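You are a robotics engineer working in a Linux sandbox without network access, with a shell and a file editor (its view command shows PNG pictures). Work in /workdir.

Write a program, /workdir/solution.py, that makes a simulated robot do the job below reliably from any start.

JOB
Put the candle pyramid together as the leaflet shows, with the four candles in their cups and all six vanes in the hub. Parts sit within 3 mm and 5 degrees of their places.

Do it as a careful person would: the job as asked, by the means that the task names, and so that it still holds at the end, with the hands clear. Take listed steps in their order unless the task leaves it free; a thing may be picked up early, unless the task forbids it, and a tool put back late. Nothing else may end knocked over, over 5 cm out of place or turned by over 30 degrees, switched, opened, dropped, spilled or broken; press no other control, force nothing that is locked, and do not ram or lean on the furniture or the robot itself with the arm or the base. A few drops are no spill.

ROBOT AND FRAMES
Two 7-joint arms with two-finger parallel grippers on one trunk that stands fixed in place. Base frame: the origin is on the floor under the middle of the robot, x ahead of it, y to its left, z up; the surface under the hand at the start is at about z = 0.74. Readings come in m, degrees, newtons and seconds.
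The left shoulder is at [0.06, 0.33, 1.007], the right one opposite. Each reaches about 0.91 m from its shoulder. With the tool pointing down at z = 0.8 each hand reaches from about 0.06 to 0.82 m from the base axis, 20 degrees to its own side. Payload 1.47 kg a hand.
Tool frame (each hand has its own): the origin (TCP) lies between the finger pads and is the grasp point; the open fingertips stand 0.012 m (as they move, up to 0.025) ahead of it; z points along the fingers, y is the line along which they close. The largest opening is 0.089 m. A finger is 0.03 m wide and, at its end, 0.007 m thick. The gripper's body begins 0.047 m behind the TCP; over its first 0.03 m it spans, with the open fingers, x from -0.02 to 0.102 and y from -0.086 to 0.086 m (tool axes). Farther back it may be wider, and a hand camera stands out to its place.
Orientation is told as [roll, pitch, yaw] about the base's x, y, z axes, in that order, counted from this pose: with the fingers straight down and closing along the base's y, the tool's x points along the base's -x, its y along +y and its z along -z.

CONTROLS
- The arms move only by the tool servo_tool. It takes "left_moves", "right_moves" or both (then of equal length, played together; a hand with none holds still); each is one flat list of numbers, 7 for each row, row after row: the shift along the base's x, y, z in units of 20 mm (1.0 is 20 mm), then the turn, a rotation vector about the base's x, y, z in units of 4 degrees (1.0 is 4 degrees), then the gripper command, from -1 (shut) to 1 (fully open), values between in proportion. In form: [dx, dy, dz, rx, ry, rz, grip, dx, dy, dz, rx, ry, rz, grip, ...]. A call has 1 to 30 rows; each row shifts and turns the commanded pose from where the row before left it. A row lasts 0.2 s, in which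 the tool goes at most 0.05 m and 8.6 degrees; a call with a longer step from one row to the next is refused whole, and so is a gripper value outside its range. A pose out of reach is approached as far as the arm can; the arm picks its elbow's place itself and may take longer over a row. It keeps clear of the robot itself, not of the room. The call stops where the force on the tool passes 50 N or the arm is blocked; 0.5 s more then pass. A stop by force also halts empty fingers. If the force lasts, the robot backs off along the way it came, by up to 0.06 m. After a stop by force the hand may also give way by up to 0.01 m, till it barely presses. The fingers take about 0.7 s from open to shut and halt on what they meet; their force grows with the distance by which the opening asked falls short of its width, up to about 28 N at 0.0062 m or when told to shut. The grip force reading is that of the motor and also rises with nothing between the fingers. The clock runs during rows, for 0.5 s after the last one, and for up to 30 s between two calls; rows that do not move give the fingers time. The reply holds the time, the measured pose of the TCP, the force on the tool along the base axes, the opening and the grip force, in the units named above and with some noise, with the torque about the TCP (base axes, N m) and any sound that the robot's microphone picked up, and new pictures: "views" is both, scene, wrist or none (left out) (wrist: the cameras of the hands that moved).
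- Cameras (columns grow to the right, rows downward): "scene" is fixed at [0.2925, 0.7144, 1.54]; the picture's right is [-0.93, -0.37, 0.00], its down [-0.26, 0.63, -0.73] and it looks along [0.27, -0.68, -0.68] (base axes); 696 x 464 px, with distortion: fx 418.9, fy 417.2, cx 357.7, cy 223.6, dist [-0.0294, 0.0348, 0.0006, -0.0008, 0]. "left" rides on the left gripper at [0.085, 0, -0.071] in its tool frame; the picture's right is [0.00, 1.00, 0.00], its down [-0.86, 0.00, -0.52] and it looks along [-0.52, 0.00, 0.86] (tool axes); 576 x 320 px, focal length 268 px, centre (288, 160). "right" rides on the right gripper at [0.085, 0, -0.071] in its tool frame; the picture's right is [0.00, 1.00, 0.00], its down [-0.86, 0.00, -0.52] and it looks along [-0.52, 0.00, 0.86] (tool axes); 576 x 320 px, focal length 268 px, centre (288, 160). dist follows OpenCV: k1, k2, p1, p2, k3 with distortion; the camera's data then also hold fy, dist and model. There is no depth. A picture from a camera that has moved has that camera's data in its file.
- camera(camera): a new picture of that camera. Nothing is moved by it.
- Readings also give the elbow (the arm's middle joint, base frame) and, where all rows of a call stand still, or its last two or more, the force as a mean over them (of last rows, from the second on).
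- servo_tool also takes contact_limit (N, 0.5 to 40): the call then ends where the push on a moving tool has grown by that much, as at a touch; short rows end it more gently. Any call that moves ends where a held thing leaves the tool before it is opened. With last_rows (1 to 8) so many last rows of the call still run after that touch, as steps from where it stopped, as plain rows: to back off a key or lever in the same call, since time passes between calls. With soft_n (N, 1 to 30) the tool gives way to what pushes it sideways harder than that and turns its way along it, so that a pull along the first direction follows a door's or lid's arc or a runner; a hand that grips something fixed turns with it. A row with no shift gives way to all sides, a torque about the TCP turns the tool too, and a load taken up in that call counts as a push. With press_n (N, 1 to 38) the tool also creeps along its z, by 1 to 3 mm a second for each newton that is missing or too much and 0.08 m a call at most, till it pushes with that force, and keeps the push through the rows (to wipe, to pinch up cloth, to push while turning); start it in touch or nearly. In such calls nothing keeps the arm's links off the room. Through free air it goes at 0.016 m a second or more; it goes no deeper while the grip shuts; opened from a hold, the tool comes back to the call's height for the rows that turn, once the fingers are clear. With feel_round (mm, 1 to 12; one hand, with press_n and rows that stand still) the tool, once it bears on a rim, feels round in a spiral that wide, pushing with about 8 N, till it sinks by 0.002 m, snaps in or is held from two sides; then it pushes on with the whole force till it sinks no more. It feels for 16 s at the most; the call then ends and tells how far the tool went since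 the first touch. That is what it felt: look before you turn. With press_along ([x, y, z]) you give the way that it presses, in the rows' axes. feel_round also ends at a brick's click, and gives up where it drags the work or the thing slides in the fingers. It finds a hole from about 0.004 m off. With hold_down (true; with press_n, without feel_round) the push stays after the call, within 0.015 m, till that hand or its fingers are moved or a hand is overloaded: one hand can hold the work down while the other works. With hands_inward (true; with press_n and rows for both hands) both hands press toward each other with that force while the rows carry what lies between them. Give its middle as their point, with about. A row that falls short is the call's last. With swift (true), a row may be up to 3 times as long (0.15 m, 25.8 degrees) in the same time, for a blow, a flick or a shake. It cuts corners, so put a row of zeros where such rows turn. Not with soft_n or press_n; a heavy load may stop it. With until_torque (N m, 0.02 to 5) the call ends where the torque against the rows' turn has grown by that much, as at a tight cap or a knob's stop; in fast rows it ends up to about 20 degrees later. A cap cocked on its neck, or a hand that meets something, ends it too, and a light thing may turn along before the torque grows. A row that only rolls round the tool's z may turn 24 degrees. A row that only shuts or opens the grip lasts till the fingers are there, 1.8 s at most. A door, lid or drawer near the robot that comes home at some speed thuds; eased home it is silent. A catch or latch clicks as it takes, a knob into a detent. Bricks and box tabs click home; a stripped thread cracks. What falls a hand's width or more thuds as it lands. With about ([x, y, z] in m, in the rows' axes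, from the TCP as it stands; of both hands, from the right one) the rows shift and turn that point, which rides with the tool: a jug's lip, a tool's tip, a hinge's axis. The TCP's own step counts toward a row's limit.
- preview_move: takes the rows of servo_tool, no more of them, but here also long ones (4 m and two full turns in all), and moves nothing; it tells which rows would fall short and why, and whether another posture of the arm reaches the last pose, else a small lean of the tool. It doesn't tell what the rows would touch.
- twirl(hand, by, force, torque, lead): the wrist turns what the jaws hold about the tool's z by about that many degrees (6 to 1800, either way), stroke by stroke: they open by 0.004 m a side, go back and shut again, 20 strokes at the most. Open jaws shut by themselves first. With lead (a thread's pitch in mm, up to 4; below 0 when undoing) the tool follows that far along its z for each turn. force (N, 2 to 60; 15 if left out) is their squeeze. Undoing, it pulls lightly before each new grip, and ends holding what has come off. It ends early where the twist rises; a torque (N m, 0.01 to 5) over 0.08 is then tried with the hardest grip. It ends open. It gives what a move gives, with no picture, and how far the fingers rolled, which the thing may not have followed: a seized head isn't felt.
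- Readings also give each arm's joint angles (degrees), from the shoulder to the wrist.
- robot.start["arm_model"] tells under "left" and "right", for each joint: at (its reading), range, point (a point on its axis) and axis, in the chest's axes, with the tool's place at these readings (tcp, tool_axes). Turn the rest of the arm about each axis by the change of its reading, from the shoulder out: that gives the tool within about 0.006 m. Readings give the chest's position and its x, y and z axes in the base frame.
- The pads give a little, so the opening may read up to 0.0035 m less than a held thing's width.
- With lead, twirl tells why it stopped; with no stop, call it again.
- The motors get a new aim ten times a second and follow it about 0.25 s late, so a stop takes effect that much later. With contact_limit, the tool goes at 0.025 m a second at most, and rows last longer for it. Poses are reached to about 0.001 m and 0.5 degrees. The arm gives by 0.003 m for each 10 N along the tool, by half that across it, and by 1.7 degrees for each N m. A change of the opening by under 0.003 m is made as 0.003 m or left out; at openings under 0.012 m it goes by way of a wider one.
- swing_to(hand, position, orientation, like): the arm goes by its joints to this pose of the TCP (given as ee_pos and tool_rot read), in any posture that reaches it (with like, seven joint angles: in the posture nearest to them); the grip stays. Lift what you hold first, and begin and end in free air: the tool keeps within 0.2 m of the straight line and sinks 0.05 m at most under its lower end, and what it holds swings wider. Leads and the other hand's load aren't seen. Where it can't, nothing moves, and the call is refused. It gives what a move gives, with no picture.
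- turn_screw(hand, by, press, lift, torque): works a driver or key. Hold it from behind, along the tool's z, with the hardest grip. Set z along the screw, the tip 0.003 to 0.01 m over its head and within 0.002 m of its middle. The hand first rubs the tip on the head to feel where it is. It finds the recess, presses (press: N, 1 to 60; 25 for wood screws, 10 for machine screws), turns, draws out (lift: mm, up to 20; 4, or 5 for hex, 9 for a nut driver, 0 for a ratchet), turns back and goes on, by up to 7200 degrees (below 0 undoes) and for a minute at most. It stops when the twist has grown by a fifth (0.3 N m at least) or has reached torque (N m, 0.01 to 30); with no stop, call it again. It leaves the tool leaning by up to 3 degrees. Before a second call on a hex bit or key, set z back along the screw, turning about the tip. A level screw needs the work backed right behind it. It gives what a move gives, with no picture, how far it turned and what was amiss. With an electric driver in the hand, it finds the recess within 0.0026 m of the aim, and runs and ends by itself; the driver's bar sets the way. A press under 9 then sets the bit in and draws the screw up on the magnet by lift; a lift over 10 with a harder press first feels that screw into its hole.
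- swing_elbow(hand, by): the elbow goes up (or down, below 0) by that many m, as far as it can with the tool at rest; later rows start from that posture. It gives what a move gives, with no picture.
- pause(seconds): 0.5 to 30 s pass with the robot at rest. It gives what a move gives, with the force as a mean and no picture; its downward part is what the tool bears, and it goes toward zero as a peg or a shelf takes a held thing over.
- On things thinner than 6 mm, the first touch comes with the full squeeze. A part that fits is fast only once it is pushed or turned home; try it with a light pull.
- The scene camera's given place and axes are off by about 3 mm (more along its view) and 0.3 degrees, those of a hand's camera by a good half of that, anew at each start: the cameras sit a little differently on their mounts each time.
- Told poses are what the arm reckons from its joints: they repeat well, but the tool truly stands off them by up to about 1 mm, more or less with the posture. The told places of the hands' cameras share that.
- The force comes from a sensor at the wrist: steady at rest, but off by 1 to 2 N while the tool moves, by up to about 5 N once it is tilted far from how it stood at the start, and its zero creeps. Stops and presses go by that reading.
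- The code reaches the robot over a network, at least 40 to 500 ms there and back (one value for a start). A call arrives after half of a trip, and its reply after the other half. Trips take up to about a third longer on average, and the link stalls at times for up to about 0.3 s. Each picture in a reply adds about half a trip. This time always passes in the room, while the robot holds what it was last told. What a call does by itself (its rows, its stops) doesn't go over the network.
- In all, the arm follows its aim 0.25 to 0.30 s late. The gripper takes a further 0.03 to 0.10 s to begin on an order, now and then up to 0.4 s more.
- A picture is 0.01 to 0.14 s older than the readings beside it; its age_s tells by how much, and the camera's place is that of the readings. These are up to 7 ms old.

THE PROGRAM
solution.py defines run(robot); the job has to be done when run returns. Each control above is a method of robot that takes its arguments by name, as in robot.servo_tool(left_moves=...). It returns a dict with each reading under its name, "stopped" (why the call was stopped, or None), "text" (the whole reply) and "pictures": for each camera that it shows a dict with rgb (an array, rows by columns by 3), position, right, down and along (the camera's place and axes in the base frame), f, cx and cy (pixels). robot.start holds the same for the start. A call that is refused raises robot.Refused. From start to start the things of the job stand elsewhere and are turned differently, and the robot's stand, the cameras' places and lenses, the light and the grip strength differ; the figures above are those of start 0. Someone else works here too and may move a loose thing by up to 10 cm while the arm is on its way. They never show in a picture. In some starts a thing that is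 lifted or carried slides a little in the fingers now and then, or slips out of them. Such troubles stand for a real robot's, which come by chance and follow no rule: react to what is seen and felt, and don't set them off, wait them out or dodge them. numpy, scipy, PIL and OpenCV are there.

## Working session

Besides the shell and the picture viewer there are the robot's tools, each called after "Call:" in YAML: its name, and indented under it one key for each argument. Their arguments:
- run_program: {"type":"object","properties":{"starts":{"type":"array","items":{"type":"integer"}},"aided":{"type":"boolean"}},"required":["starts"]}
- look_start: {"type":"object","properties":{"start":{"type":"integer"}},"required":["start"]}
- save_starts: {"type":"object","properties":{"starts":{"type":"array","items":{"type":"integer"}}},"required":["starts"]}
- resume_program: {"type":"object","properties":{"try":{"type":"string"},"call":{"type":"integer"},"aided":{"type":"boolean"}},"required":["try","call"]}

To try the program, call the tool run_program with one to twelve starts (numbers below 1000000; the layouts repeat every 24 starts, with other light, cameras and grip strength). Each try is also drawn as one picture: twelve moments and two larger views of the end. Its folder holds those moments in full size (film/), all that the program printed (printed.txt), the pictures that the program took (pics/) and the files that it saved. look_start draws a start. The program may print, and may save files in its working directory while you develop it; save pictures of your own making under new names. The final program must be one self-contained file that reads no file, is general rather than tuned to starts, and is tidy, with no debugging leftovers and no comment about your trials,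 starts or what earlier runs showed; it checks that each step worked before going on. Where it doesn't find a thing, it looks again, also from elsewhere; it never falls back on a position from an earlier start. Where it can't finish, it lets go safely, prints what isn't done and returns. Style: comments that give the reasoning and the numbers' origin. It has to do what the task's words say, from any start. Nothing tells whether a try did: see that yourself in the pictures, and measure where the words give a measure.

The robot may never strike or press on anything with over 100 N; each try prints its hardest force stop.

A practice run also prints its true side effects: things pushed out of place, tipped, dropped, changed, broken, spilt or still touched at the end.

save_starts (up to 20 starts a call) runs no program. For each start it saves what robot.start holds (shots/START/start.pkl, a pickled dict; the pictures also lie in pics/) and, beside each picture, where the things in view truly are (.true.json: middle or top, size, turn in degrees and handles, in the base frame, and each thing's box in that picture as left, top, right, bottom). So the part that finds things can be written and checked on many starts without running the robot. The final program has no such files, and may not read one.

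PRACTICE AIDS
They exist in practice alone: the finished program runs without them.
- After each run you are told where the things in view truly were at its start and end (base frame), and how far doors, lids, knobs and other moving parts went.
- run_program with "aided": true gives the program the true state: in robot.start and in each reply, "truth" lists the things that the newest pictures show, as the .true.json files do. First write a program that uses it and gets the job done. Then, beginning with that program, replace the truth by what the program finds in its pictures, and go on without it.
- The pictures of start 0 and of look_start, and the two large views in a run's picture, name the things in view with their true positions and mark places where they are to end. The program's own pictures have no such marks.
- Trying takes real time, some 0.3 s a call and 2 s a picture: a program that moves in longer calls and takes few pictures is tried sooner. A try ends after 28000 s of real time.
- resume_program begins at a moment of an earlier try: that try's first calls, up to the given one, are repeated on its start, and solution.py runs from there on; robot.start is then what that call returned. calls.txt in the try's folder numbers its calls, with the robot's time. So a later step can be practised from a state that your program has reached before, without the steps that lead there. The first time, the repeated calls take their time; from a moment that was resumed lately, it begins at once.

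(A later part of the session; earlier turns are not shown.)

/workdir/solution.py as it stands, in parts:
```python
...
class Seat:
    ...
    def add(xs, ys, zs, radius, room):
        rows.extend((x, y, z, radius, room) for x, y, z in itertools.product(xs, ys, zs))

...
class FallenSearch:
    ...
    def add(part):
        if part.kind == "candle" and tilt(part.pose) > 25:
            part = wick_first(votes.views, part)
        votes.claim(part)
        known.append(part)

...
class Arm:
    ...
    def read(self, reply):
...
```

```bash
cd /workdir && cat src/h_work.py
```

```text
# ---------------------------------------------------------------------------
# Handling the parts.
# ---------------------------------------------------------------------------

def backed_off(tool, distance=STAND_OFF):
    return tool @ shift(z=-distance)


def steps_along(way, size):
    """Offsets that cover this way in even steps of at most this size."""
    count = int(np.linalg.norm(way) / size) + 1
    return np.outer(np.arange(1, count + 1) / count, way)


def close_on(rig, arm, part, grip):
    """Go in along the fingers and close them. The part is then counted as held."""
    tool = part.pose @ grip.tool
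    rig.straight(arm, backed_off(tool, 0.035))
    if rig.feel(arm, steps_along((tool - arm.tool)[:3, 3], 0.003)) and gap(arm.tool, tool) > 0.003:
        rig.straight(arm, backed_off(tool))
        raise Trouble(f"the {arm.name} hand met something on its way to the {part.kind}")
    rig.set_opening(arm, 0)
    # The reading may be up to 3.5 mm under the true width.
    spare = 0.012 if grip.rough else 0.0015
    if not max(grip.width - 0.003 - spare, MM) < arm.opening < grip.width + spare:
        rig.set_opening(arm, grip.opening)
        rig.straight(arm, backed_off(tool))
        raise Trouble(f"the {arm.name} hand didn't get hold of the {part.kind}")
    arm.held, arm.grip, arm.hold = part, grip, inverse(arm.tool) @ part.pose
    if not grip.rough:  # the pads have moved it into the middle between them
        arm.hold = shift(y=-(arm.hold @ grip.tool)[1, 3]) @ arm.hold


def let_go(rig, arm, opening):
    arm.held = None
    rig.set_opening(arm, opening)
    rig.straight(arm, backed_off(arm.tool), 0.008, slack=STAND_OFF / 2)


def check_hold(rig, arm, views, others=()):
    """Measure how the held part lies in the fingers, together with these other parts."""
    part = arm.held
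    support = refit(rig, views, [part, *others], reach=10)
    if (support[part] or 0) < 0.6:
        hold = arm.hold
        find_in_hand(rig, arm, views)
        slipped = refit(rig, views, [part, *others])
        if (slipped[part] or 0) > (support[part] or 0) + 0.08:  # among so many guesses, one may fit a little better by chance
            support = slipped
        else:
            arm.hold, part.pose = hold, arm.tool @ hold
    if (support[part] or 0) < CLEARLY_SHOWN:
        raise Trouble(f"the {part.kind} isn't in the fingers as it should be")
    return support


def pick(rig, arm, part, grip):
    """Close on a part and lift it. If it jams and brings its holder along, both are put back."""
    in_holder, before = over_mat(part) > 0.003, rig.load_on(arm)
    close_on(rig, arm, part, grip)
    rig.straight(arm, shift(z=LIFT) @ arm.tool, 0.008)
    weight = rig.load_on(arm) - before
    dbg("   weight %s %.2f" % (part.kind, weight), in_holder)  #D
    # The rack weighs 2.2 N, the turntable and the hub 0.8 N, the other parts less; the reading is good to 0.5 N.
    if in_holder and weight > (1.2 if part.kind == "vane" else 1.8):
        rig.feel(arm, steps_along(-UP * LIFT, 0.002))
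        let_go(rig, arm, grip.opening)
        raise Trouble(f"the {part.kind} has jammed in its holder")


def approach(rig, plan):
    """Bring the hand to where it can go straight in for the plan's grip, if there is a free way."""
    rig.park(rig.other(plan.arm))
    tool = plan.part.pose @ plan.grip.tool
    return rig.try_travel(plan.arm, backed_off(tool), plan.grip.opening, then=tool)


def take_up(rig, parts, plans_for):
    """Pick one of these parts up, by the first of `plans_for(parts)` that has a free way. A close
    picture is taken first; where it shows the part lying otherwise, the plans are made anew."""
    views, part = [], None
    for _ in range(5):
        plans = plans_for(parts)
        if not plans:
            break
        plan = next((plan for plan in plans if approach(rig, plan)), None)
        if not plan:
            continue  # those that had no way now cost more, so others come up
        views = [rig.snap(plan.arm)] + (views if plan.part is part else [])
        arm, part, grip = plan.arm, plan.part, plan.grip
        dbg("take", part.kind, arm.name, "price %.1f" % plan.price, "grip", fmt(grip.tool), "w %.0f" % (grip.width * 1000), "second" * bool(plan.second), "stop" * (plan.stop is not None))  #D
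        rig.failures.append((arm, part.pose @ grip.tool))  # until it has proved good
        if not borne_out(rig, views, part, refit(rig, views, [part], reach=8)[part]):
            raise Trouble(f"the {part.kind} isn't where it was seen")
        settle(part)
        for rise in (0, MM):
            raised = replace(grip, tool=inverse(part.pose) @ shift(z=rise) @ part.pose @ grip.tool)
            if np.isfinite(station_costs(rig, arm, part, part.pose[None], [raised], LIFT)[0, 0]):
                pick(rig, arm, part, raised)
                return plan
    raise Trouble(f"found no way to take up the {parts[0].kind}")


def pass_on(rig, giver, second):
    """Hand the held part to the other hand, which takes it with the grip `second`."""
    part, taker = giver.held, rig.other(giver)
    for pose in itertools.islice(meetings(rig, part, giver, giver.grip_now, second), 8):
        giving, taking = pose @ giver.grip_now.tool, pose @ second.tool
        rig.park(taker)
        if rig.try_travel(giver, giving, then=backed_off(giving)) \
                and rig.try_travel(taker, backed_off(taking), second.opening, then=taking):
            break
    else:
        raise Trouble(f"found no place to hand the {part.kind} over")
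    check_hold(rig, giver, [rig.snap(taker), rig.snap(giver)])
    if hands_apart(giver.grip_now, second) < 0:
        raise Trouble(f"the {part.kind} has slid too far to be handed over")
    close_on(rig, taker, part, second)
    let_go(rig, giver, giver.grip.opening)
    return taker


def lay_down(rig, arm, poses):
    """Put the held part down at the handiest of these poses."""
    part, grip = arm.held, arm.grip_now
    # With the fingertips right down at the mat, the part is let go from a little higher.
    for above in (0.002, 0.006, 0.015):
        prices = station_costs(rig, arm, part, shift(z=above) @ poses, [grip], LIFT)[0]
        for (index,) in ranked(prices)[:5]:
            if rig.try_travel(arm, shift(z=LIFT) @ poses[index] @ grip.tool, then=poses[index] @ grip.tool):
                rig.feel(arm, steps_along(-UP * (LIFT - 0.008), 0.003)) or rig.feel(arm, steps_along(-UP * 0.009, MM))
                rig.straight(arm, shift(z=MM) @ arm.tool)
                part.pose = poses[index]
                let_go(rig, arm, grip.opening)
                views = [rig.snap(arm)]
                if not borne_out(rig, views, part, refit(rig, views, [part], reach=8)[part]):
                    raise Trouble(f"the {part.kind} has rolled over where it was laid down")
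                return settle(part)
    raise Trouble(f"found no place to lay the {part.kind} down")


def way_in(rig, part, seat, height):
    """The part's pose at this height over its seat."""
    pose = seat.pose @ shift(z=height)
    if part.kind == "bar":
        # Until the bar is on, the shaft may lean. The bar goes over its top
        # where it is, and sets it upright before it comes to the tenons.
        shaft = rig.one("turntable").pose
        crossing = carry(shaft, (0, 0, pose[2, 3] - shaft[2, 3]))
        pose[:2, 3] += (crossing - pose[:3, 3])[:2] * np.clip((height - 0.025) / 0.03, 0, 1)
    return pose


def sits(part, seat):
    """The task's 3 mm and 5 degrees."""
    return gap(part.pose, seat.pose) < 0.003 and tilt(inverse(seat.pose) @ part.pose) < 5


def go_to_seat(rig, arm):
    """Bring the held part over the handiest free seat."""
    part, seats = arm.held, free_seats(rig, arm.held.kind)
    # Of a part that is the same upside down, the end away from the hand is called its foot.
    ends = arm.hold @ symmetries(part.kind)[::len(spins(part.kind))]
    arm.hold = max(ends, key=lambda hold: np.linalg.norm(hold[:3, 3]))
    part.pose = arm.tool @ arm.hold
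    prices = seat_costs(rig, arm, part, seats, [arm.grip_now])[0]
    for s, t in ranked(prices)[:6]:
        seat = replace(seats[s], local=seats[s].local @ spins(part.kind)[t])
        if rig.try_travel(arm, way_in(rig, part, seat, seat.depth + HOVER) @ inverse(arm.hold), then=seat.pose @ inverse(arm.hold)):
            return seat
    raise Trouble(f"found no way to a seat for the {part.kind}")


class Seating:
    """Putting the held part into a seat, while the other hand watches from the side."""
    # Beside the seat's carriers, these seated parts show where it is, or must be there for it.
    LANDMARKS = {"bar": ("turntable", "pillar"), "vane": ("vane",)}

    def __init__(self, rig, arm):
        self.rig, self.arm, self.part, watcher = rig, arm, arm.held, rig.other(arm)
        rig.park(watcher)
        self.seat = seat = go_to_seat(rig, arm)
        self.marks = carriers(seat.carrier) + [part for part in rig.all_of(*self.LANDMARKS.get(self.part.kind, ())) if part.seat]
        edges = np.vstack([carry(part.pose, np.vstack([part.shape.points, part.shape.surface[0][:200]]))
                           for part in [self.part] + self.marks])
        round_mouth = edges[np.argsort(np.linalg.norm(edges - carry(seat.pose, (0, 0, seat.depth + 0.01)), axis=1))[:240:2]]
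        home = self.tool_at(0)
        stations = [arm.tool, *glide(arm.tool, home, step=0.02), *glide(home, backed_off(home), step=0.025)]
        self.eyes = [arm] + [watcher] * watch(rig, watcher, round_mouth, stations)

    def tool_at(self, height):
        return way_in(self.rig, self.part, self.seat, height) @ inverse(self.arm.hold)

    def measure(self, search=False):
        views = [self.rig.snap(eye) for eye in self.eyes]
        if search and self.part.kind == "vane":
            find_rotor(self.rig, views)
        support = check_hold(self.rig, self.arm, views, self.marks)
        carrier = self.seat.carrier
        if support[carrier] is not None and support[carrier] < CLEARLY_SHOWN:
            raise Trouble(f"the {carrier.kind} isn't where it was")
        for mark in self.marks[len(carriers(carrier)):]:
            if clearly_gone(self.rig, views, mark, support[mark]):
                forget(self.rig, mark)
                raise Trouble(f"a {mark.kind} has left its seat")

    def line_up(self):
        """Come to 5 mm over the mouth, and look again until that changes little. Tells whether it got there."""
        for degrees in (1, 1, 2, 3):
            self.rig.straight(self.arm, self.tool_at(self.seat.depth + 0.005), 0.006)
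            self.measure()
            error = as_step(inverse(self.part.pose) @ way_in(self.rig, self.part, self.seat, self.seat.depth + 0.005))
            if np.linalg.norm(error[:2]) < 0.002 and np.linalg.norm(error[3:]) < np.radians(degrees):
                return True
        return False

    def lower(self, limit):
        """Feel the way down, in rows of 1 mm where a touch is likely: at the mouth, at the bar's
        tenons and at the bottom. The arm lands less exactly when it also turns, so it doesn't."""
        likely = [self.seat.depth - MM, 0.0] + [(PILLAR_TENON - 2) * MM] * (self.part.kind == "bar")
        heights = [self.seat.depth + 0.004]
        while heights[-1] > -0.003:
            heights.append(heights[-1] - (MM if min(abs(heights[-1] - height) for height in likely) < 0.0055 else 0.003))
        offsets = [(way_in(self.rig, self.part, self.seat, height) - self.part.pose)[:3, 3] for height in heights]
        unloaded = self.arm.force[2]
        self.rig.feel(self.arm, offsets, limit)
        dbg("   lowered:", fmt(inverse(self.seat.pose) @ self.part.pose), "F", self.arm.force.round(1))  #D
        # A part that is let go under load may jump out again, so the hand eases off till under 1 N is left.
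        for _ in range(4):
            self.rig.feel(self.arm, [UP * 0.4 * MM, UP * 0.8 * MM])
            if self.arm.force[2] < unloaded + 1:
                break

    def put_in(self):
        """Tells whether the part is in; if not, it is over the seat again."""
        self.measure(search=True)
        if gap(self.arm.tool, self.tool_at(self.seat.depth + HOVER)) > 0.015:
            return False  # the seat has moved, or the part has slid: plan the way anew
        self.rig.failures.append((self.arm, self.tool_at(0)))  # until it has proved good
        for limit in (4.0, 6.0, 8.0):  # newtons; a part that is a little off needs a push to slide down the chamfer
            if not self.line_up():
                break
            self.lower(limit)
            self.measure()
            dbg("   measured", fmt(inverse(self.seat.pose) @ self.part.pose), "F", self.arm.force.round(1))  #D
            if sits(self.part, self.seat):
                self.rig.failures.pop()
                return True
            self.draw_out(0.005)
        self.draw_out(HOVER)
        return False

    def draw_out(self, over_mouth):
        rise = self.seat.depth + over_mouth - (inverse(self.seat.pose) @ self.part.pose)[2, 3]
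        self.rig.straight(self.arm, frame(self.seat.pose[:3, 2] * rise) @ self.arm.tool, 0.006)

    def stays(self):
        views = [self.rig.snap(eye) for eye in self.eyes]
        self.part.pose = self.seat.pose
        if self.part.kind in ("hub", "vane"):
            find_rotor(self.rig, views)
        support = refit(self.rig, views, [self.part] + self.marks, reach=8)[self.part]
        dbg("   SEATED", self.part.kind, fmt(inverse(self.seat.pose) @ self.part.pose), support)  #D
        return (support is None or support > CLEARLY_SHOWN) and sits(self.part, self.seat)

    def leave(self):
        """Let go, and see that the part stays; in doubt, look from elsewhere too."""
        if self.part.kind == "vane":
            self.seat.local = self.seat.local @ DROOP
        self.part.seat = self.seat
        let_go(self.rig, self.arm, self.arm.grip.release)
        if not self.stays():
            watch(self.rig, self.arm, carry(self.seat.pose, self.part.shape.surface[0][:120]), [self.rig.other(self.arm).tool])
            if not self.stays():
                self.part.seat = None
                raise Trouble(f"the {self.part.kind} hasn't stayed in its seat")


def seat_part(rig, arm):
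    for _ in range(3):
        seating = Seating(rig, arm)
        if seating.put_in():
            return seating.leave()
    raise Trouble(f"the {arm.held.kind} wouldn't go into its seat")


def carry_out(rig, parts, plans_for):
    plan = take_up(rig, parts, plans_for)
    attempt = rig.failures[-1]
    if plan.stop is not None:
        check_hold(rig, plan.arm, [rig.snap(plan.arm)])
        lay_down(rig, plan.arm, plan.stop[None])
    else:
        seat_part(rig, pass_on(rig, plan.arm, plan.second) if plan.second else plan.arm)
    rig.failures = [failure for failure in rig.failures if failure is not attempt]


# ---------------------------------------------------------------------------
# The job.
# ---------------------------------------------------------------------------

def missing(rig):
    """How many parts of each kind aren't in the pyramid yet, in the leaflet's order."""
    counts = {kind: KIT[kind] - sum(bool(part.seat) for part in rig.all_of(kind)) for kind in STEPS}
    return {kind: count for kind, count in counts.items() if count}


def put_away(rig, arm):
    lay_down(rig, arm, mat_poses(rig, arm.held, arm.grip_now))


def make_room(rig):
    """Fetch the vanes that the finished pyramid would put out of reach."""
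    for vane in rig.all_of("vane"):
        if early_move(rig, vane):
            carry_out(rig, [vane], lambda parts: early_move(rig, *parts))


def next_part(rig, setbacks):
    """Take the leaflet's next step, or bring its part nearer to it."""
    kind = next(iter(missing(rig)))
    loose = [part for part in rig.all_of(kind) if not part.seat]
    holder = next((arm for arm in rig.arms if arm.held), None)
    if not rig.all_of("base") or not loose:
        raise Trouble(f"can't find the {kind if rig.all_of('base') else 'base'}")
    if holder and holder.held.kind == kind and holder.grip.release and setbacks % 2:
        seat_part(rig, holder)
    elif holder:
        put_away(rig, holder)
    elif kind == "turntable" and not rig.room_made:
        make_room(rig)
        rig.room_made = True
    else:
        carry_out(rig, loose, Planner(rig, loose[0], free_seats(rig, kind)).plans)


def inspect(rig):
    """Look the finished pyramid over from both sides. A part that no picture shows is to be done again."""
    parts, verdicts = rig.all_of("base", *STEPS), []
    for arm in rig.arms:
        rig.park(rig.other(arm))
        for kinds in (("hub", "vane"), ("candle", "tree")):
            points = np.vstack([carry(part.pose, part.shape.surface[0][:30]) for part in rig.all_of(*kinds)])
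            if watch(rig, arm, points, [rig.other(arm).tool], (0.28, 0.34)):
                views = [rig.snap(arm)]
                find_rotor(rig, views)
                verdicts.append(refit(rig, views, parts))
    for part in parts:
        supports = [verdict[part] for verdict in verdicts if verdict[part] is not None]
        dbg("   inspected", part.kind, np.round(supports, 2), part.seat and fmt(inverse(part.seat.pose) @ part.pose))  #D
        if supports and max(supports) < CLEARLY_SHOWN:
            if part.seat:
                forget(rig, part)
            raise Trouble(f"the {part.kind} isn't in its place")


def assemble(rig):
    """Work through the leaflet. After any trouble the mat is surveyed again, since things may
    have moved. Ten setbacks with no part gained mean that trying on won't help."""
    setbacks, best, surveyed = 0, sum(KIT.values()), False
    surveyed = rig.mat is not None  #D
    while setbacks < 10:
        checkpoint(rig)  #D
        try:
            if not surveyed:
                survey(rig)
                surveyed = True
            if not missing(rig):
                return inspect(rig)
            next_part(rig, setbacks)
        except (Trouble, rig.robot.Refused) as trouble:
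            print(f"Setback: {trouble}.")
            dbg("TROUBLE", trouble)  #D
            setbacks, surveyed = setbacks + 1, False
        if sum(missing(rig).values()) < best:
            setbacks, best = 0, sum(missing(rig).values())


def set_down(rig, arm):
    """The last resort for a held part: lower it till it touches something, and let go."""
    rig.feel(arm, steps_along(-UP * max(over_mat(arm.held), MM), 0.003))
    let_go(rig, arm, arm.grip.opening)


def wind_up(rig):
    """Leave both hands empty and clear of the work, and tell how the job stands."""
    for arm in rig.arms:
        for way in (put_away, set_down):
            with contextlib.suppress(Trouble, rig.robot.Refused):
                if arm.held:
                    way(rig, arm)
    for arm in rig.arms:
        with contextlib.suppress(Trouble, rig.robot.Refused):
            rig.park(arm)
    undone = ", ".join(f"{count} x {kind}" for kind, count in missing(rig).items())
    print(f"Not done; still to be put in: {undone}." if undone else "The candle pyramid is put together.")


def run(robot):
    rig = Rig(robot)
    with contextlib.suppress(Trouble, robot.Refused):  # the planned ways may still work from where the arms are
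        rig.unwind()
    try:
        assemble(rig)
    finally:
        wind_up(rig)
```

```bash
cd /workdir && python3 build.py --final && grep -n "dbg\|#D\|checkpoint\|truth\|open(" solution.py; python3 - <<'E'
import ast,re
src=open('/workdir/solution.py').read()
t=ast.parse(src)
names=set()
for n in ast.walk(t):
    if isinstance(n,(ast.FunctionDef,ast.ClassDef)): names.add(n.name)
for n in t.body:
    if isinstance(n,ast.Assign):
        for x in ast.walk(n.targets[0]):
            if isinstance(x,ast.Name): names.add(x.id)
    if isinstance(n,(ast.Import,ast.ImportFrom)):
        for a in n.names: names.add(a.asname or a.name)
used={}
for n in ast.walk(t):
    if isinstance(n,ast.Name) and isinstance(n.ctx,ast.Load): used[n.id]=1
    if isinstance(n,ast.Attribute): used[n.attr]=1
print([n for n in names if n not in used])
E
wc -l solution.py
```

```text
['__init__', 'run', 'aligning']
2462 solution.py
```

```bash
cd /workdir && cat src/a_geometry.py src/b_parts.py
```

```text
"""Put the candle pyramid together in the leaflet's order: onto the base go the turntable,
the tree, two pillars, the bar, four candles, the hub and six vanes.

Each part is known by its shape and colours. The hand cameras survey the mat, and the shapes are
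fitted to the pictures. For each step a hand, a grip and a free way are planned; a part that lies
badly is handed over, or first laid down somewhere handier. The holes leave under a millimetre of
play, so the other hand watches from the side while a part is lined up, felt into its seat and let
go. After any setback the mat is surveyed anew, and the work goes on from what is there.
"""
import contextlib
import functools
import itertools
from dataclasses import dataclass, replace
from typing import Callable, Sequence

import cv2
import numpy as np
from scipy import ndimage
from scipy.spatial import ConvexHull, KDTree
from scipy.spatial.distance import cdist
from scipy.spatial.transform import Rotation, Slerp

MM = 0.001
UP = np.array([0.0, 0.0, 1.0])
TABLE = 0.74  # height of the work mat, from the task


# ---------------------------------------------------------------------------
# Poses are 4 x 4 matrices in metres; angles are in degrees unless said otherwise.
# ---------------------------------------------------------------------------

def frame(position=(0, 0, 0), axes=None):
    pose = np.eye(4)
    pose[:3, 3] = position
    if axes is not None:
        pose[:3, :3] = axes
    return pose


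def shift(x=0.0, y=0.0, z=0.0):
    return frame((x, y, z))


def turn(axis, degrees):
    i, j = {"x": (1, 2), "y": (2, 0), "z": (0, 1)}[axis]
    pose = np.eye(4)
    pose[i, i] = pose[j, j] = np.cos(np.radians(degrees))
    pose[j, i] = np.sin(np.radians(degrees))
    pose[i, j] = -pose[j, i]
    return pose


def inverse(pose):
    return np.linalg.inv(pose)  # a mere transpose would let rounding errors grow with each correction


def carry(pose, points):
    """Points given in the frame `pose`, expressed in its parent frame."""
    return np.asarray(points) @ pose[:3, :3].T + pose[:3, 3]


def nudge(step):
    """The small motion for a six-vector: a shift and a rotation vector in radians."""
    return frame(step[:3], cv2.Rodrigues(np.array(step[3:], float))[0])


def as_step(pose):
    return np.r_[pose[:3, 3], Rotation.from_matrix(pose[:3, :3]).as_rotvec()]


def unit(vectors):
    return vectors / np.maximum(np.linalg.norm(vectors, axis=-1, keepdims=True), 1e-12)


def angle_between(a, b):
    return np.degrees(np.arccos(np.clip(np.sum(unit(a) * unit(b), axis=-1), -1, 1)))


def heading(pose):
    return np.degrees(np.arctan2(pose[1, 0], pose[0, 0]))


def tilt(pose):
    return angle_between(pose[:3, 2], UP)


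def gap(a, b):
    return np.linalg.norm(a[:3, 3] - b[:3, 3])


def aligning(a, b):
    """The shortest turn that takes direction a to direction b."""
    axis = unit(np.cross(a, b))
    return frame(axes=Rotation.from_rotvec(axis * np.radians(angle_between(a, b))).as_matrix())


def spread(shifts, turns):
    """Standard deviations of a pose in its own axes, from millimetres and degrees."""
    return np.r_[np.broadcast_to(shifts, 3) * MM, np.radians(np.broadcast_to(turns, 3))] + 1e-7


# ---------------------------------------------------------------------------
# Shapes: convex solids for sight lines and clearances, edges for fitting to pictures.
# ---------------------------------------------------------------------------

BEVELS = unit(np.array([d for d in itertools.product((-1, 0, 1), repeat=3) if any(d)], float))


class Solid:
    """A convex body. The largest height over its planes is close to the distance from it."""

    def __init__(self, corners, colour):
        self.colour = colour
        hull = ConvexHull(corners)
        self.corners = corners[hull.vertices]
        self.facets, self.facet_normals = corners[hull.simplices], hull.equations[:, :3]
        # Bevel planes keep that height near the true distance beside edges and corners.
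        normals = np.vstack([hull.equations[:, :3], BEVELS])
        self.normals = normals[np.unique(normals.round(3) + 0.0, axis=0, return_index=True)[1]]
        self.offsets = (self.corners @ self.normals.T).max(axis=0)
        self.low, self.high = corners.min(axis=0), corners.max(axis=0)

    def distance(self, points):
        return (points @ self.normals.T - self.offsets).max(axis=1)

    def blocks(self, points, eye):
        """Which sight lines from the points to the eye pass through the body."""
        inside_by = 0.12 * MM  # an edge on the surface must not be hidden by its own body
        start = points @ self.normals.T - self.offsets + inside_by
        slope = (eye @ self.normals.T - self.offsets + inside_by) - start
        crossing = -start / np.where(np.abs(slope) < 1e-12, 1e-12, slope)
        enters = np.where(slope < -1e-12, crossing, 0.0).max(axis=1)
        leaves = np.where(slope < -1e-12, 1.0, crossing).min(axis=1)
        return enters < leaves


def strewn(solids, count, power=1.0):
    """Points on the solids' faces, and the outward normal at each. A power under 1 favours the small faces."""
    facets = np.vstack([solid.facets for solid in solids])
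    areas = np.linalg.norm(np.cross(facets[:, 1] - facets[:, 0], facets[:, 2] - facets[:, 0]), axis=1)
    random = np.random.default_rng(0)
    chosen = random.choice(len(facets), count, p=areas ** power / np.sum(areas ** power))
    points = np.einsum("nk,nkd->nd", random.dirichlet([1, 1, 1], count), facets[chosen])
    return points, np.vstack([solid.facet_normals for solid in solids])[chosen]


class Shape:
    """A rigid thing, built up from measures in millimetres."""

    def __init__(self, colour=None, pitch=2.0, plain=False):
        self.colour = colour  # of the solids that are added next
        self.pitch = pitch  # spacing of the sample points along the edges
        self.plain = colour if plain else None  # a plain thing shows no edges but where its colour ends
        self.solids = []
        self.points, self.tangents = np.zeros((0, 3)), np.zeros((0, 3))
        self.walls = np.zeros((0, 5))  # samples of turned surfaces: x, y, z, radius, slope

    def paint(self, colour):
        self.colour = colour
        return self

    def solid(self, corners):
        self.solids.append(Solid(np.array(corners, float) * MM, self.colour))
        return self

    def line(self, corners, closed=False):
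        corners = np.array(corners, float)
        for a, b in zip(corners, np.roll(corners, -1, axis=0)[:None if closed else -1]):
            count = max(1, round(np.linalg.norm(b - a) / self.pitch - 0.26))
            along = (np.arange(count)[:, None] + 1) / (count + 1)
            self.points = np.vstack([self.points, (a + along * (b - a)) * MM])
            self.tangents = np.vstack([self.tangents, np.tile(unit(b - a), (count, 1))])
        return self

    def ring(self, radius, z, at=(0, 0)):
        count = int(np.clip(2 * np.pi * radius / self.pitch, 16, 90))
        c, s = (wave(np.arange(count) * 2 * np.pi / count) for wave in (np.cos, np.sin))
        points = np.c_[at[0] + radius * c, at[1] + radius * s, np.full(count, z)]
        self.points = np.vstack([self.points, points * MM])
        self.tangents = np.vstack([self.tangents, np.c_[-s, c, np.zeros(count)]])
        return self

    def box(self, xs, ys, zs, edges=True):
        self.solid(list(itertools.product(xs, ys, zs)))
        if edges:
            plan = [(xs[0], ys[0]), (xs[1], ys[0]), (xs[1], ys[1]), (xs[0], ys[1])]
            for z in zs:
                self.line([(x, y, z) for x, y in plan], closed=True)
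            for x, y in plan:
                self.line([(x, y, z) for z in zs])
        return self

    def turned(self, profile, at=(0, 0), edges=True):
        """A convex body of revolution; the profile lists (radius, z) from the bottom up."""
        angles = np.radians(np.arange(0, 360, 15 if max(profile)[0] > 20 else 30))
        self.solid([(at[0] + r * np.cos(a), at[1] + r * np.sin(a), z)
                    for r, z in profile for a in angles])
        for (r0, z0), (r1, z1) in zip(profile, profile[1:] if edges else []):
            count = max(1, round((z1 - z0) / self.pitch - 0.26))
            along = (np.arange(count) + 1) / (count + 1)
            wall = np.c_[np.tile(at, (count, 1)), z0 + along * (z1 - z0), r0 + along * (r1 - r0)]
            self.walls = np.vstack([self.walls, np.c_[wall * MM, np.full(count, (r1 - r0) / (z1 - z0))]])
        return self

    def corners(self):
        return np.vstack([solid.corners for solid in self.solids])

    def middle(self):
        return (self.corners.min(axis=0) + self.corners.max(axis=0)) / 2

    def surface(self):
        return strewn(self.solids, 3000, 0.7)

    def contour(self, eye):
        """Edge points and their directions, with the outlines of turned surfaces as seen from the eye."""
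        x, y, z, radius, slope = self.walls.T
        cosine = (radius + slope * (eye[2] - z)) / np.maximum(np.hypot(eye[0] - x, eye[1] - y), 1e-9)
        has_outline = np.abs(cosine) < 1
        points, tangents = [self.points], [self.tangents]
        for side in (-1, 1):
            angle = np.arctan2(eye[1] - y, eye[0] - x) + side * np.arccos(np.clip(cosine, -1, 1))
            c, s = np.cos(angle), np.sin(angle)
            points.append(np.c_[x + radius * c, y + radius * s, z][has_outline])
            tangents.append(unit(np.c_[slope * c, slope * s, np.ones(len(c))])[has_outline])
        return np.vstack(points), np.vstack(tangents)

    def hides(self, points, eye):
        hidden = np.zeros(len(points), bool)
        sight = unit(points - eye)
        for solid in self.solids:
            middle = (solid.low + solid.high) / 2 - eye
            off_line = middle @ middle - (sight @ middle) ** 2
            near = ~hidden & (off_line < np.sum((solid.high - solid.low) ** 2) / 4)
            if near.any():
                hidden[near] = solid.blocks(points[near], eye)
        return hidden

    def distance(self, points, within):
        """Distance of each point from the shape, exact only up to `within` (one value per point)."""
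        result = np.full(len(points), np.inf)
        corners = self.corners
        beyond = np.maximum(corners.min(axis=0) - points, points - corners.max(axis=0)).max(axis=1)
        close = np.flatnonzero(beyond < within)
        points, within = points[close], within[close]
        for solid in self.solids if len(close) else []:
            near = np.maximum(solid.low - points, points - solid.high).max(axis=1) < within
            if near.any():
                result[close[near]] = np.minimum(result[close[near]], solid.distance(points[near]))
        return result


# ---------------------------------------------------------------------------
# The kit. All measures (mm) were taken from close-up pictures of the parts.
# Each part's frame has z up along its axis and its origin at its foot.
# ---------------------------------------------------------------------------

SOCKETS = [(-78, 0), (78, 0)]
CUPS = [(-51.1, -65.35), (-51.1, 65.35), (51.1, -65.35), (51.1, 65.35)]
BASE_TOP, SOCKET_TOP, CUP_TOP, BEARING_TOP = 24, 41.3, 38, 47
SHAFT_LENGTH, DISC_BOTTOM, DISC_TOP, COLLAR_TOP = 217, 26, 32, 54
PILLAR_LENGTH, PILLAR_TENON = 159, 16
HUB_TOP, HUB_BORE, SLOT_RADIUS = 21.7, 38, 31.2
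VANE_TENON = 15
BLADE = shift(z=12 * MM) @ turn("x", 28.3)  # the blade's plane in the vane's frame
HOLDER_TOP, LEAFLET_DEPTH = 20, 192
SLOT = np.array([(-6.1, -4.1, 0), (6.1, -4.1, 0), (6.1, 4.1, 0), (-6.1, 4.1, 0)])  # for a vane's tenon
RACK_SLOTS = np.array([(-6, y, HOLDER_TOP) for y in range(-130, 131, 52)])


def base_shape():
    shape = Shape("dark").turned([(105, 0), (105, 17), (101, BASE_TOP)], edges=False)
    shape.ring(101, BASE_TOP).ring(105, 17)
    for at in SOCKETS:
        shape.turned([(12.75, BASE_TOP), (12.75, SOCKET_TOP)], at)
        shape.ring(12.75, SOCKET_TOP, at).ring(5.2, SOCKET_TOP, at).ring(12.75, BASE_TOP, at)
    shape.paint("light").turned([(7.8, BASE_TOP), (7.8, BEARING_TOP)]).ring(7.8, BEARING_TOP).ring(4.5, BEARING_TOP)
    for at in CUPS:
        shape.turned([(9.3, BASE_TOP), (9.3, CUP_TOP)], at)
        shape.ring(9.3, CUP_TOP, at).ring(8.2, CUP_TOP, at).ring(15.65, 24.8, at)
    return shape


def turntable_shape():
    shape = Shape("white").turned([(52, DISC_BOTTOM), (52, DISC_TOP)]).ring(52, DISC_BOTTOM).ring(52, DISC_TOP)
    shape.paint(None).turned([(1.5, 0), (3, 2), (3, DISC_BOTTOM)])
    shape.turned([(9, DISC_TOP), (9, COLLAR_TOP)]).ring(9, DISC_TOP).ring(9, COLLAR_TOP)
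    shape.turned([(3, COLLAR_TOP), (3, SHAFT_LENGTH - 2), (1.5, SHAFT_LENGTH)])
    return shape.ring(1.5, SHAFT_LENGTH)


def tree_shape():
    shape = Shape("fir", 1.5).ring(3.7, 75)
    for profile in ([(24, 0), (24, 9.5), (16.5, 19.8)], [(20, 19.8), (20, 29), (13.5, 38.7)],
                    [(16, 38.7), (16, 47), (11, 56.6)], [(12, 56.6), (12, 65.5), (6.3, 75)]):
        shape.turned(profile).ring(*profile[0])
    return shape


def pillar_shape():
    shape = Shape("light", 1.5).turned([(7, 41), (7.8, 62), (7.8, 97), (7, 118)])
    for end in (lambda z: z, lambda z: PILLAR_LENGTH - z):
        for profile in ([(2.8, 0), (4.9, 4), (4.9, PILLAR_TENON)], [(9, PILLAR_TENON), (9, 31), (7, 34)],
                        [(7, 34), (9, 37.5), (7, 41)]):
            shape.turned(sorted(((r, end(z)) for r, z in profile), key=lambda point: point[1]))
        shape.ring(2.8, end(0)).ring(9, end(PILLAR_TENON)).ring(4.9, end(PILLAR_TENON)).ring(9, end(37.5))
    return shape


def bar_shape():
    shape = Shape("dark").box((-94, 94), (-11.8, 11.8), (0, 14))
    for z in (0, 14):
        shape.ring(3.3, z).ring(5.3, z, SOCKETS[0]).ring(5.3, z, SOCKETS[1])
    return shape


def candle_shape():
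    shape = Shape("red", 1.2, plain=True).turned([(5, 0), (7, 2), (7, 63), (2, 70)]).ring(5, 0).ring(7, 2).ring(7, 63)
    return shape.paint(None).turned([(0.6, 70), (0.6, 75)], edges=False)


def hub_shape():
    shape = Shape("red", 1.5).turned([(46, 0), (46, HUB_TOP)]).ring(46, 0).ring(46, HUB_TOP)
    shape.paint("light").turned([(8, HUB_TOP), (9.8, 33), (9.8, 42), (5.2, 50)]).ring(8, HUB_TOP).ring(5.2, 50)
    for angle in range(0, 360, 60):
        shape.line(carry(turn("z", angle), SLOT + (SLOT_RADIUS, 0, HUB_TOP)), closed=True)
    return shape


def vane_shape():
    """The origin is where the tenon leaves the block; x runs out along the blade."""
    half = [(20.2, 9.2), (94.2, 23.3), (100, 19.7), (104, 4.3)]
    outline = half + [(x, -y) for x, y in reversed(half)]
    faces = [carry(BLADE, np.array([(x, y, z) for x, y in outline]) * MM) / MM for z in (-1, 1)]
    shape = Shape("light", 1.5).solid(np.vstack(faces)).line(faces[0], closed=True).line(faces[1], closed=True)
    shape.box((-7.9, 8.9), (-6, 6), (0, 18)).box((8.9, 30.3), (-2.6, 2.6), (10, 16))
    shape.box((-6, 6), (-4, 4), (2 - VANE_TENON, 0))
    return shape.paint(None).box((-4.5, 4.5), (-2.5, 2.5), (-VANE_TENON, 2 - VANE_TENON), edges=False)


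def holder_shape(length, width, height=HOLDER_TOP):
    """One of the wooden blocks that the parts come in."""
    return Shape("light", 3).box((-length / 2, length / 2), (-width / 2, width / 2), (0, height))


def rack_shape():
    shape = holder_shape(48, 320).box((24, 40), (-160, 160), (0, 10))
    for at in RACK_SLOTS:
        shape.line(SLOT + at, closed=True)
    return shape


def leaflet_shape():
    """An A3 sheet that leans back on its stand; the origin is the middle of its lower edge."""
    face = carry(turn("y", 29), [(0, -212, 0), (0, 212, 0), (0, 212, 308), (0, -212, 308)])
    return Shape().solid(np.vstack([face, face[:2] + (LEAFLET_DEPTH, 0, 0)]))


SHAPES = {"base": base_shape(), "turntable": turntable_shape(), "tree": tree_shape(),
          "pillar": pillar_shape(), "bar": bar_shape(), "candle": candle_shape(), "hub": hub_shape(),
          "vane": vane_shape(), "leaflet": leaflet_shape(), "rack": rack_shape(),
          "rest": holder_shape(110, 110, 28), "pillar block": holder_shape(100, 70),
          "candle block": holder_shape(86, 86),
          # The space that the finished pyramid will take up.
          "pyramid": Shape().box((-94, 94), (-75, 75), (0, 182), False).turned([(138, 220), (138, 275)], edges=False)}


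@dataclass(eq=False)
class Part:
    kind: str
    pose: np.ndarray
    seat: "Seat" = None  # where in the pyramid it has been put

    @property
    def shape(self):
        return SHAPES[self.kind]

    @property
    def middle(self):
        return carry(self.pose, self.shape.middle)


def over_mat(part):
    """The height of a part's lowest point."""
    return carry(part.pose, part.shape.corners)[:, 2].min() - TABLE


@dataclass(eq=False)
class Seat:
    """A place for a part: its pose there in the carrier's frame, and how far it slides in."""
    carrier: Part
    local: np.ndarray
    depth: float

    @property
    def pose(self):
        return self.carrier.pose @ self.local


# ---------------------------------------------------------------------------
# The gripper, as measured in pictures from the other hand (tool axes, mm).
# ---------------------------------------------------------------------------

FULL_OPENING = 0.0888
HAND_BODY = Shape().box((-27, 27), (-52, 52), (-130, -47), False).box((62, 112), (-24, 24), (-106, -58), False)
HAND_BODY.turned([(42, -290), (42, -130)], edges=False)
CAMERA = shift(0.085, 0, -0.071) @ turn("y", -31) @ turn("z", 90)  # from the task


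def fingertip(opening):
    """How far the tips stand ahead of the TCP: the fingers swing on links 60 mm long."""
    return 0.025 - 0.06 + np.sqrt(0.06 ** 2 - ((opening - 0.014) / 2) ** 2)


@functools.lru_cache(maxsize=None)
def finger_shadow(opening):
    """What the fingers and their links hide from the hand's own camera."""
    shape, half, tip = Shape(), opening / MM / 2 + 0.3, fingertip(opening) / MM
    for side in (-1, 1):
        shape.box((-16, 16.5), (side * half, side * (half + 8)), (tip - 47, tip + 1), False)
        shape.box((-9, 9), (side * half, side * (half + 14.5)), (tip - 47, tip - 10), False)
        shape.box((-18, 19), (side * (half + 3), side * (half + 45)), (tip - 90, tip - 33), False)
    return shape


def finger_outline(opening):
    """The edges of the wide-open fingers that stand against the background."""
    shape, half, tip = Shape(pitch=1.0), opening / MM / 2, fingertip(opening) / MM
    for side in (-1, 1):
        shape.line([(15, side * (half + 7.57), tip - z) for z in (3, 13)])
        shape.line([(14, side * (half + y), tip - 0.4) for y in (3, 6.5)])
        shape.line([(x, side * (half + 0.42), tip - 0.7) for x in (-11, 11)])
        shape.line([(-15.4, side * (half + 0.42), tip - z) for z in (4, 26)])
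    return shape


@functools.lru_cache(maxsize=None)
def hand_spheres(opening):
    """Spheres that fill the hand: rows of x, y, z, radius and the room to be kept round them."""
    half, tip = opening / MM / 2, fingertip(opening) / MM
    rows = []

    def add(xs, ys, zs, radius, room):
        rows.extend((x, y, z, radius, room) for x, y, z in itertools.product(xs, ys, zs))

    def both(y):
        return -y, y

    add((-11.5, -4, 4, 11.5), both(half + 3.5), [tip - z for z in (3.5, 11, 20, 31, 42)], 3.5, 1)
    add((-4, 4), both(half + 9), (tip - 17, tip - 27), 4.5, 1)
    add((-7, 7), both(half + 12), [tip - 42], 10, 3)
    add([0], both(half + 27), [tip - 58], 11, 4)
    add([0], both(half + 38), [tip - 73], 11, 4)
    add((-11, 11), (-38, -13, 13, 38), [-59], 12, 4)
    add([0], (-24, 0, 24), (-76, -100), 27, 4)
    add([0], (-15, 15), [-128], 35, 5)
    add([0], [0], (-160, -195, -230), 40, 8)
    add([-45], (-8, 8), (-93, -111), 15, 6)  # the box on its back
    add([88], [0], [-82], 24, 6)  # the camera and its strut
    add([62], [0], [-105], 10, 6)
    add([45], [0], [-118], 10, 6)
    return np.array(rows) * MM
```

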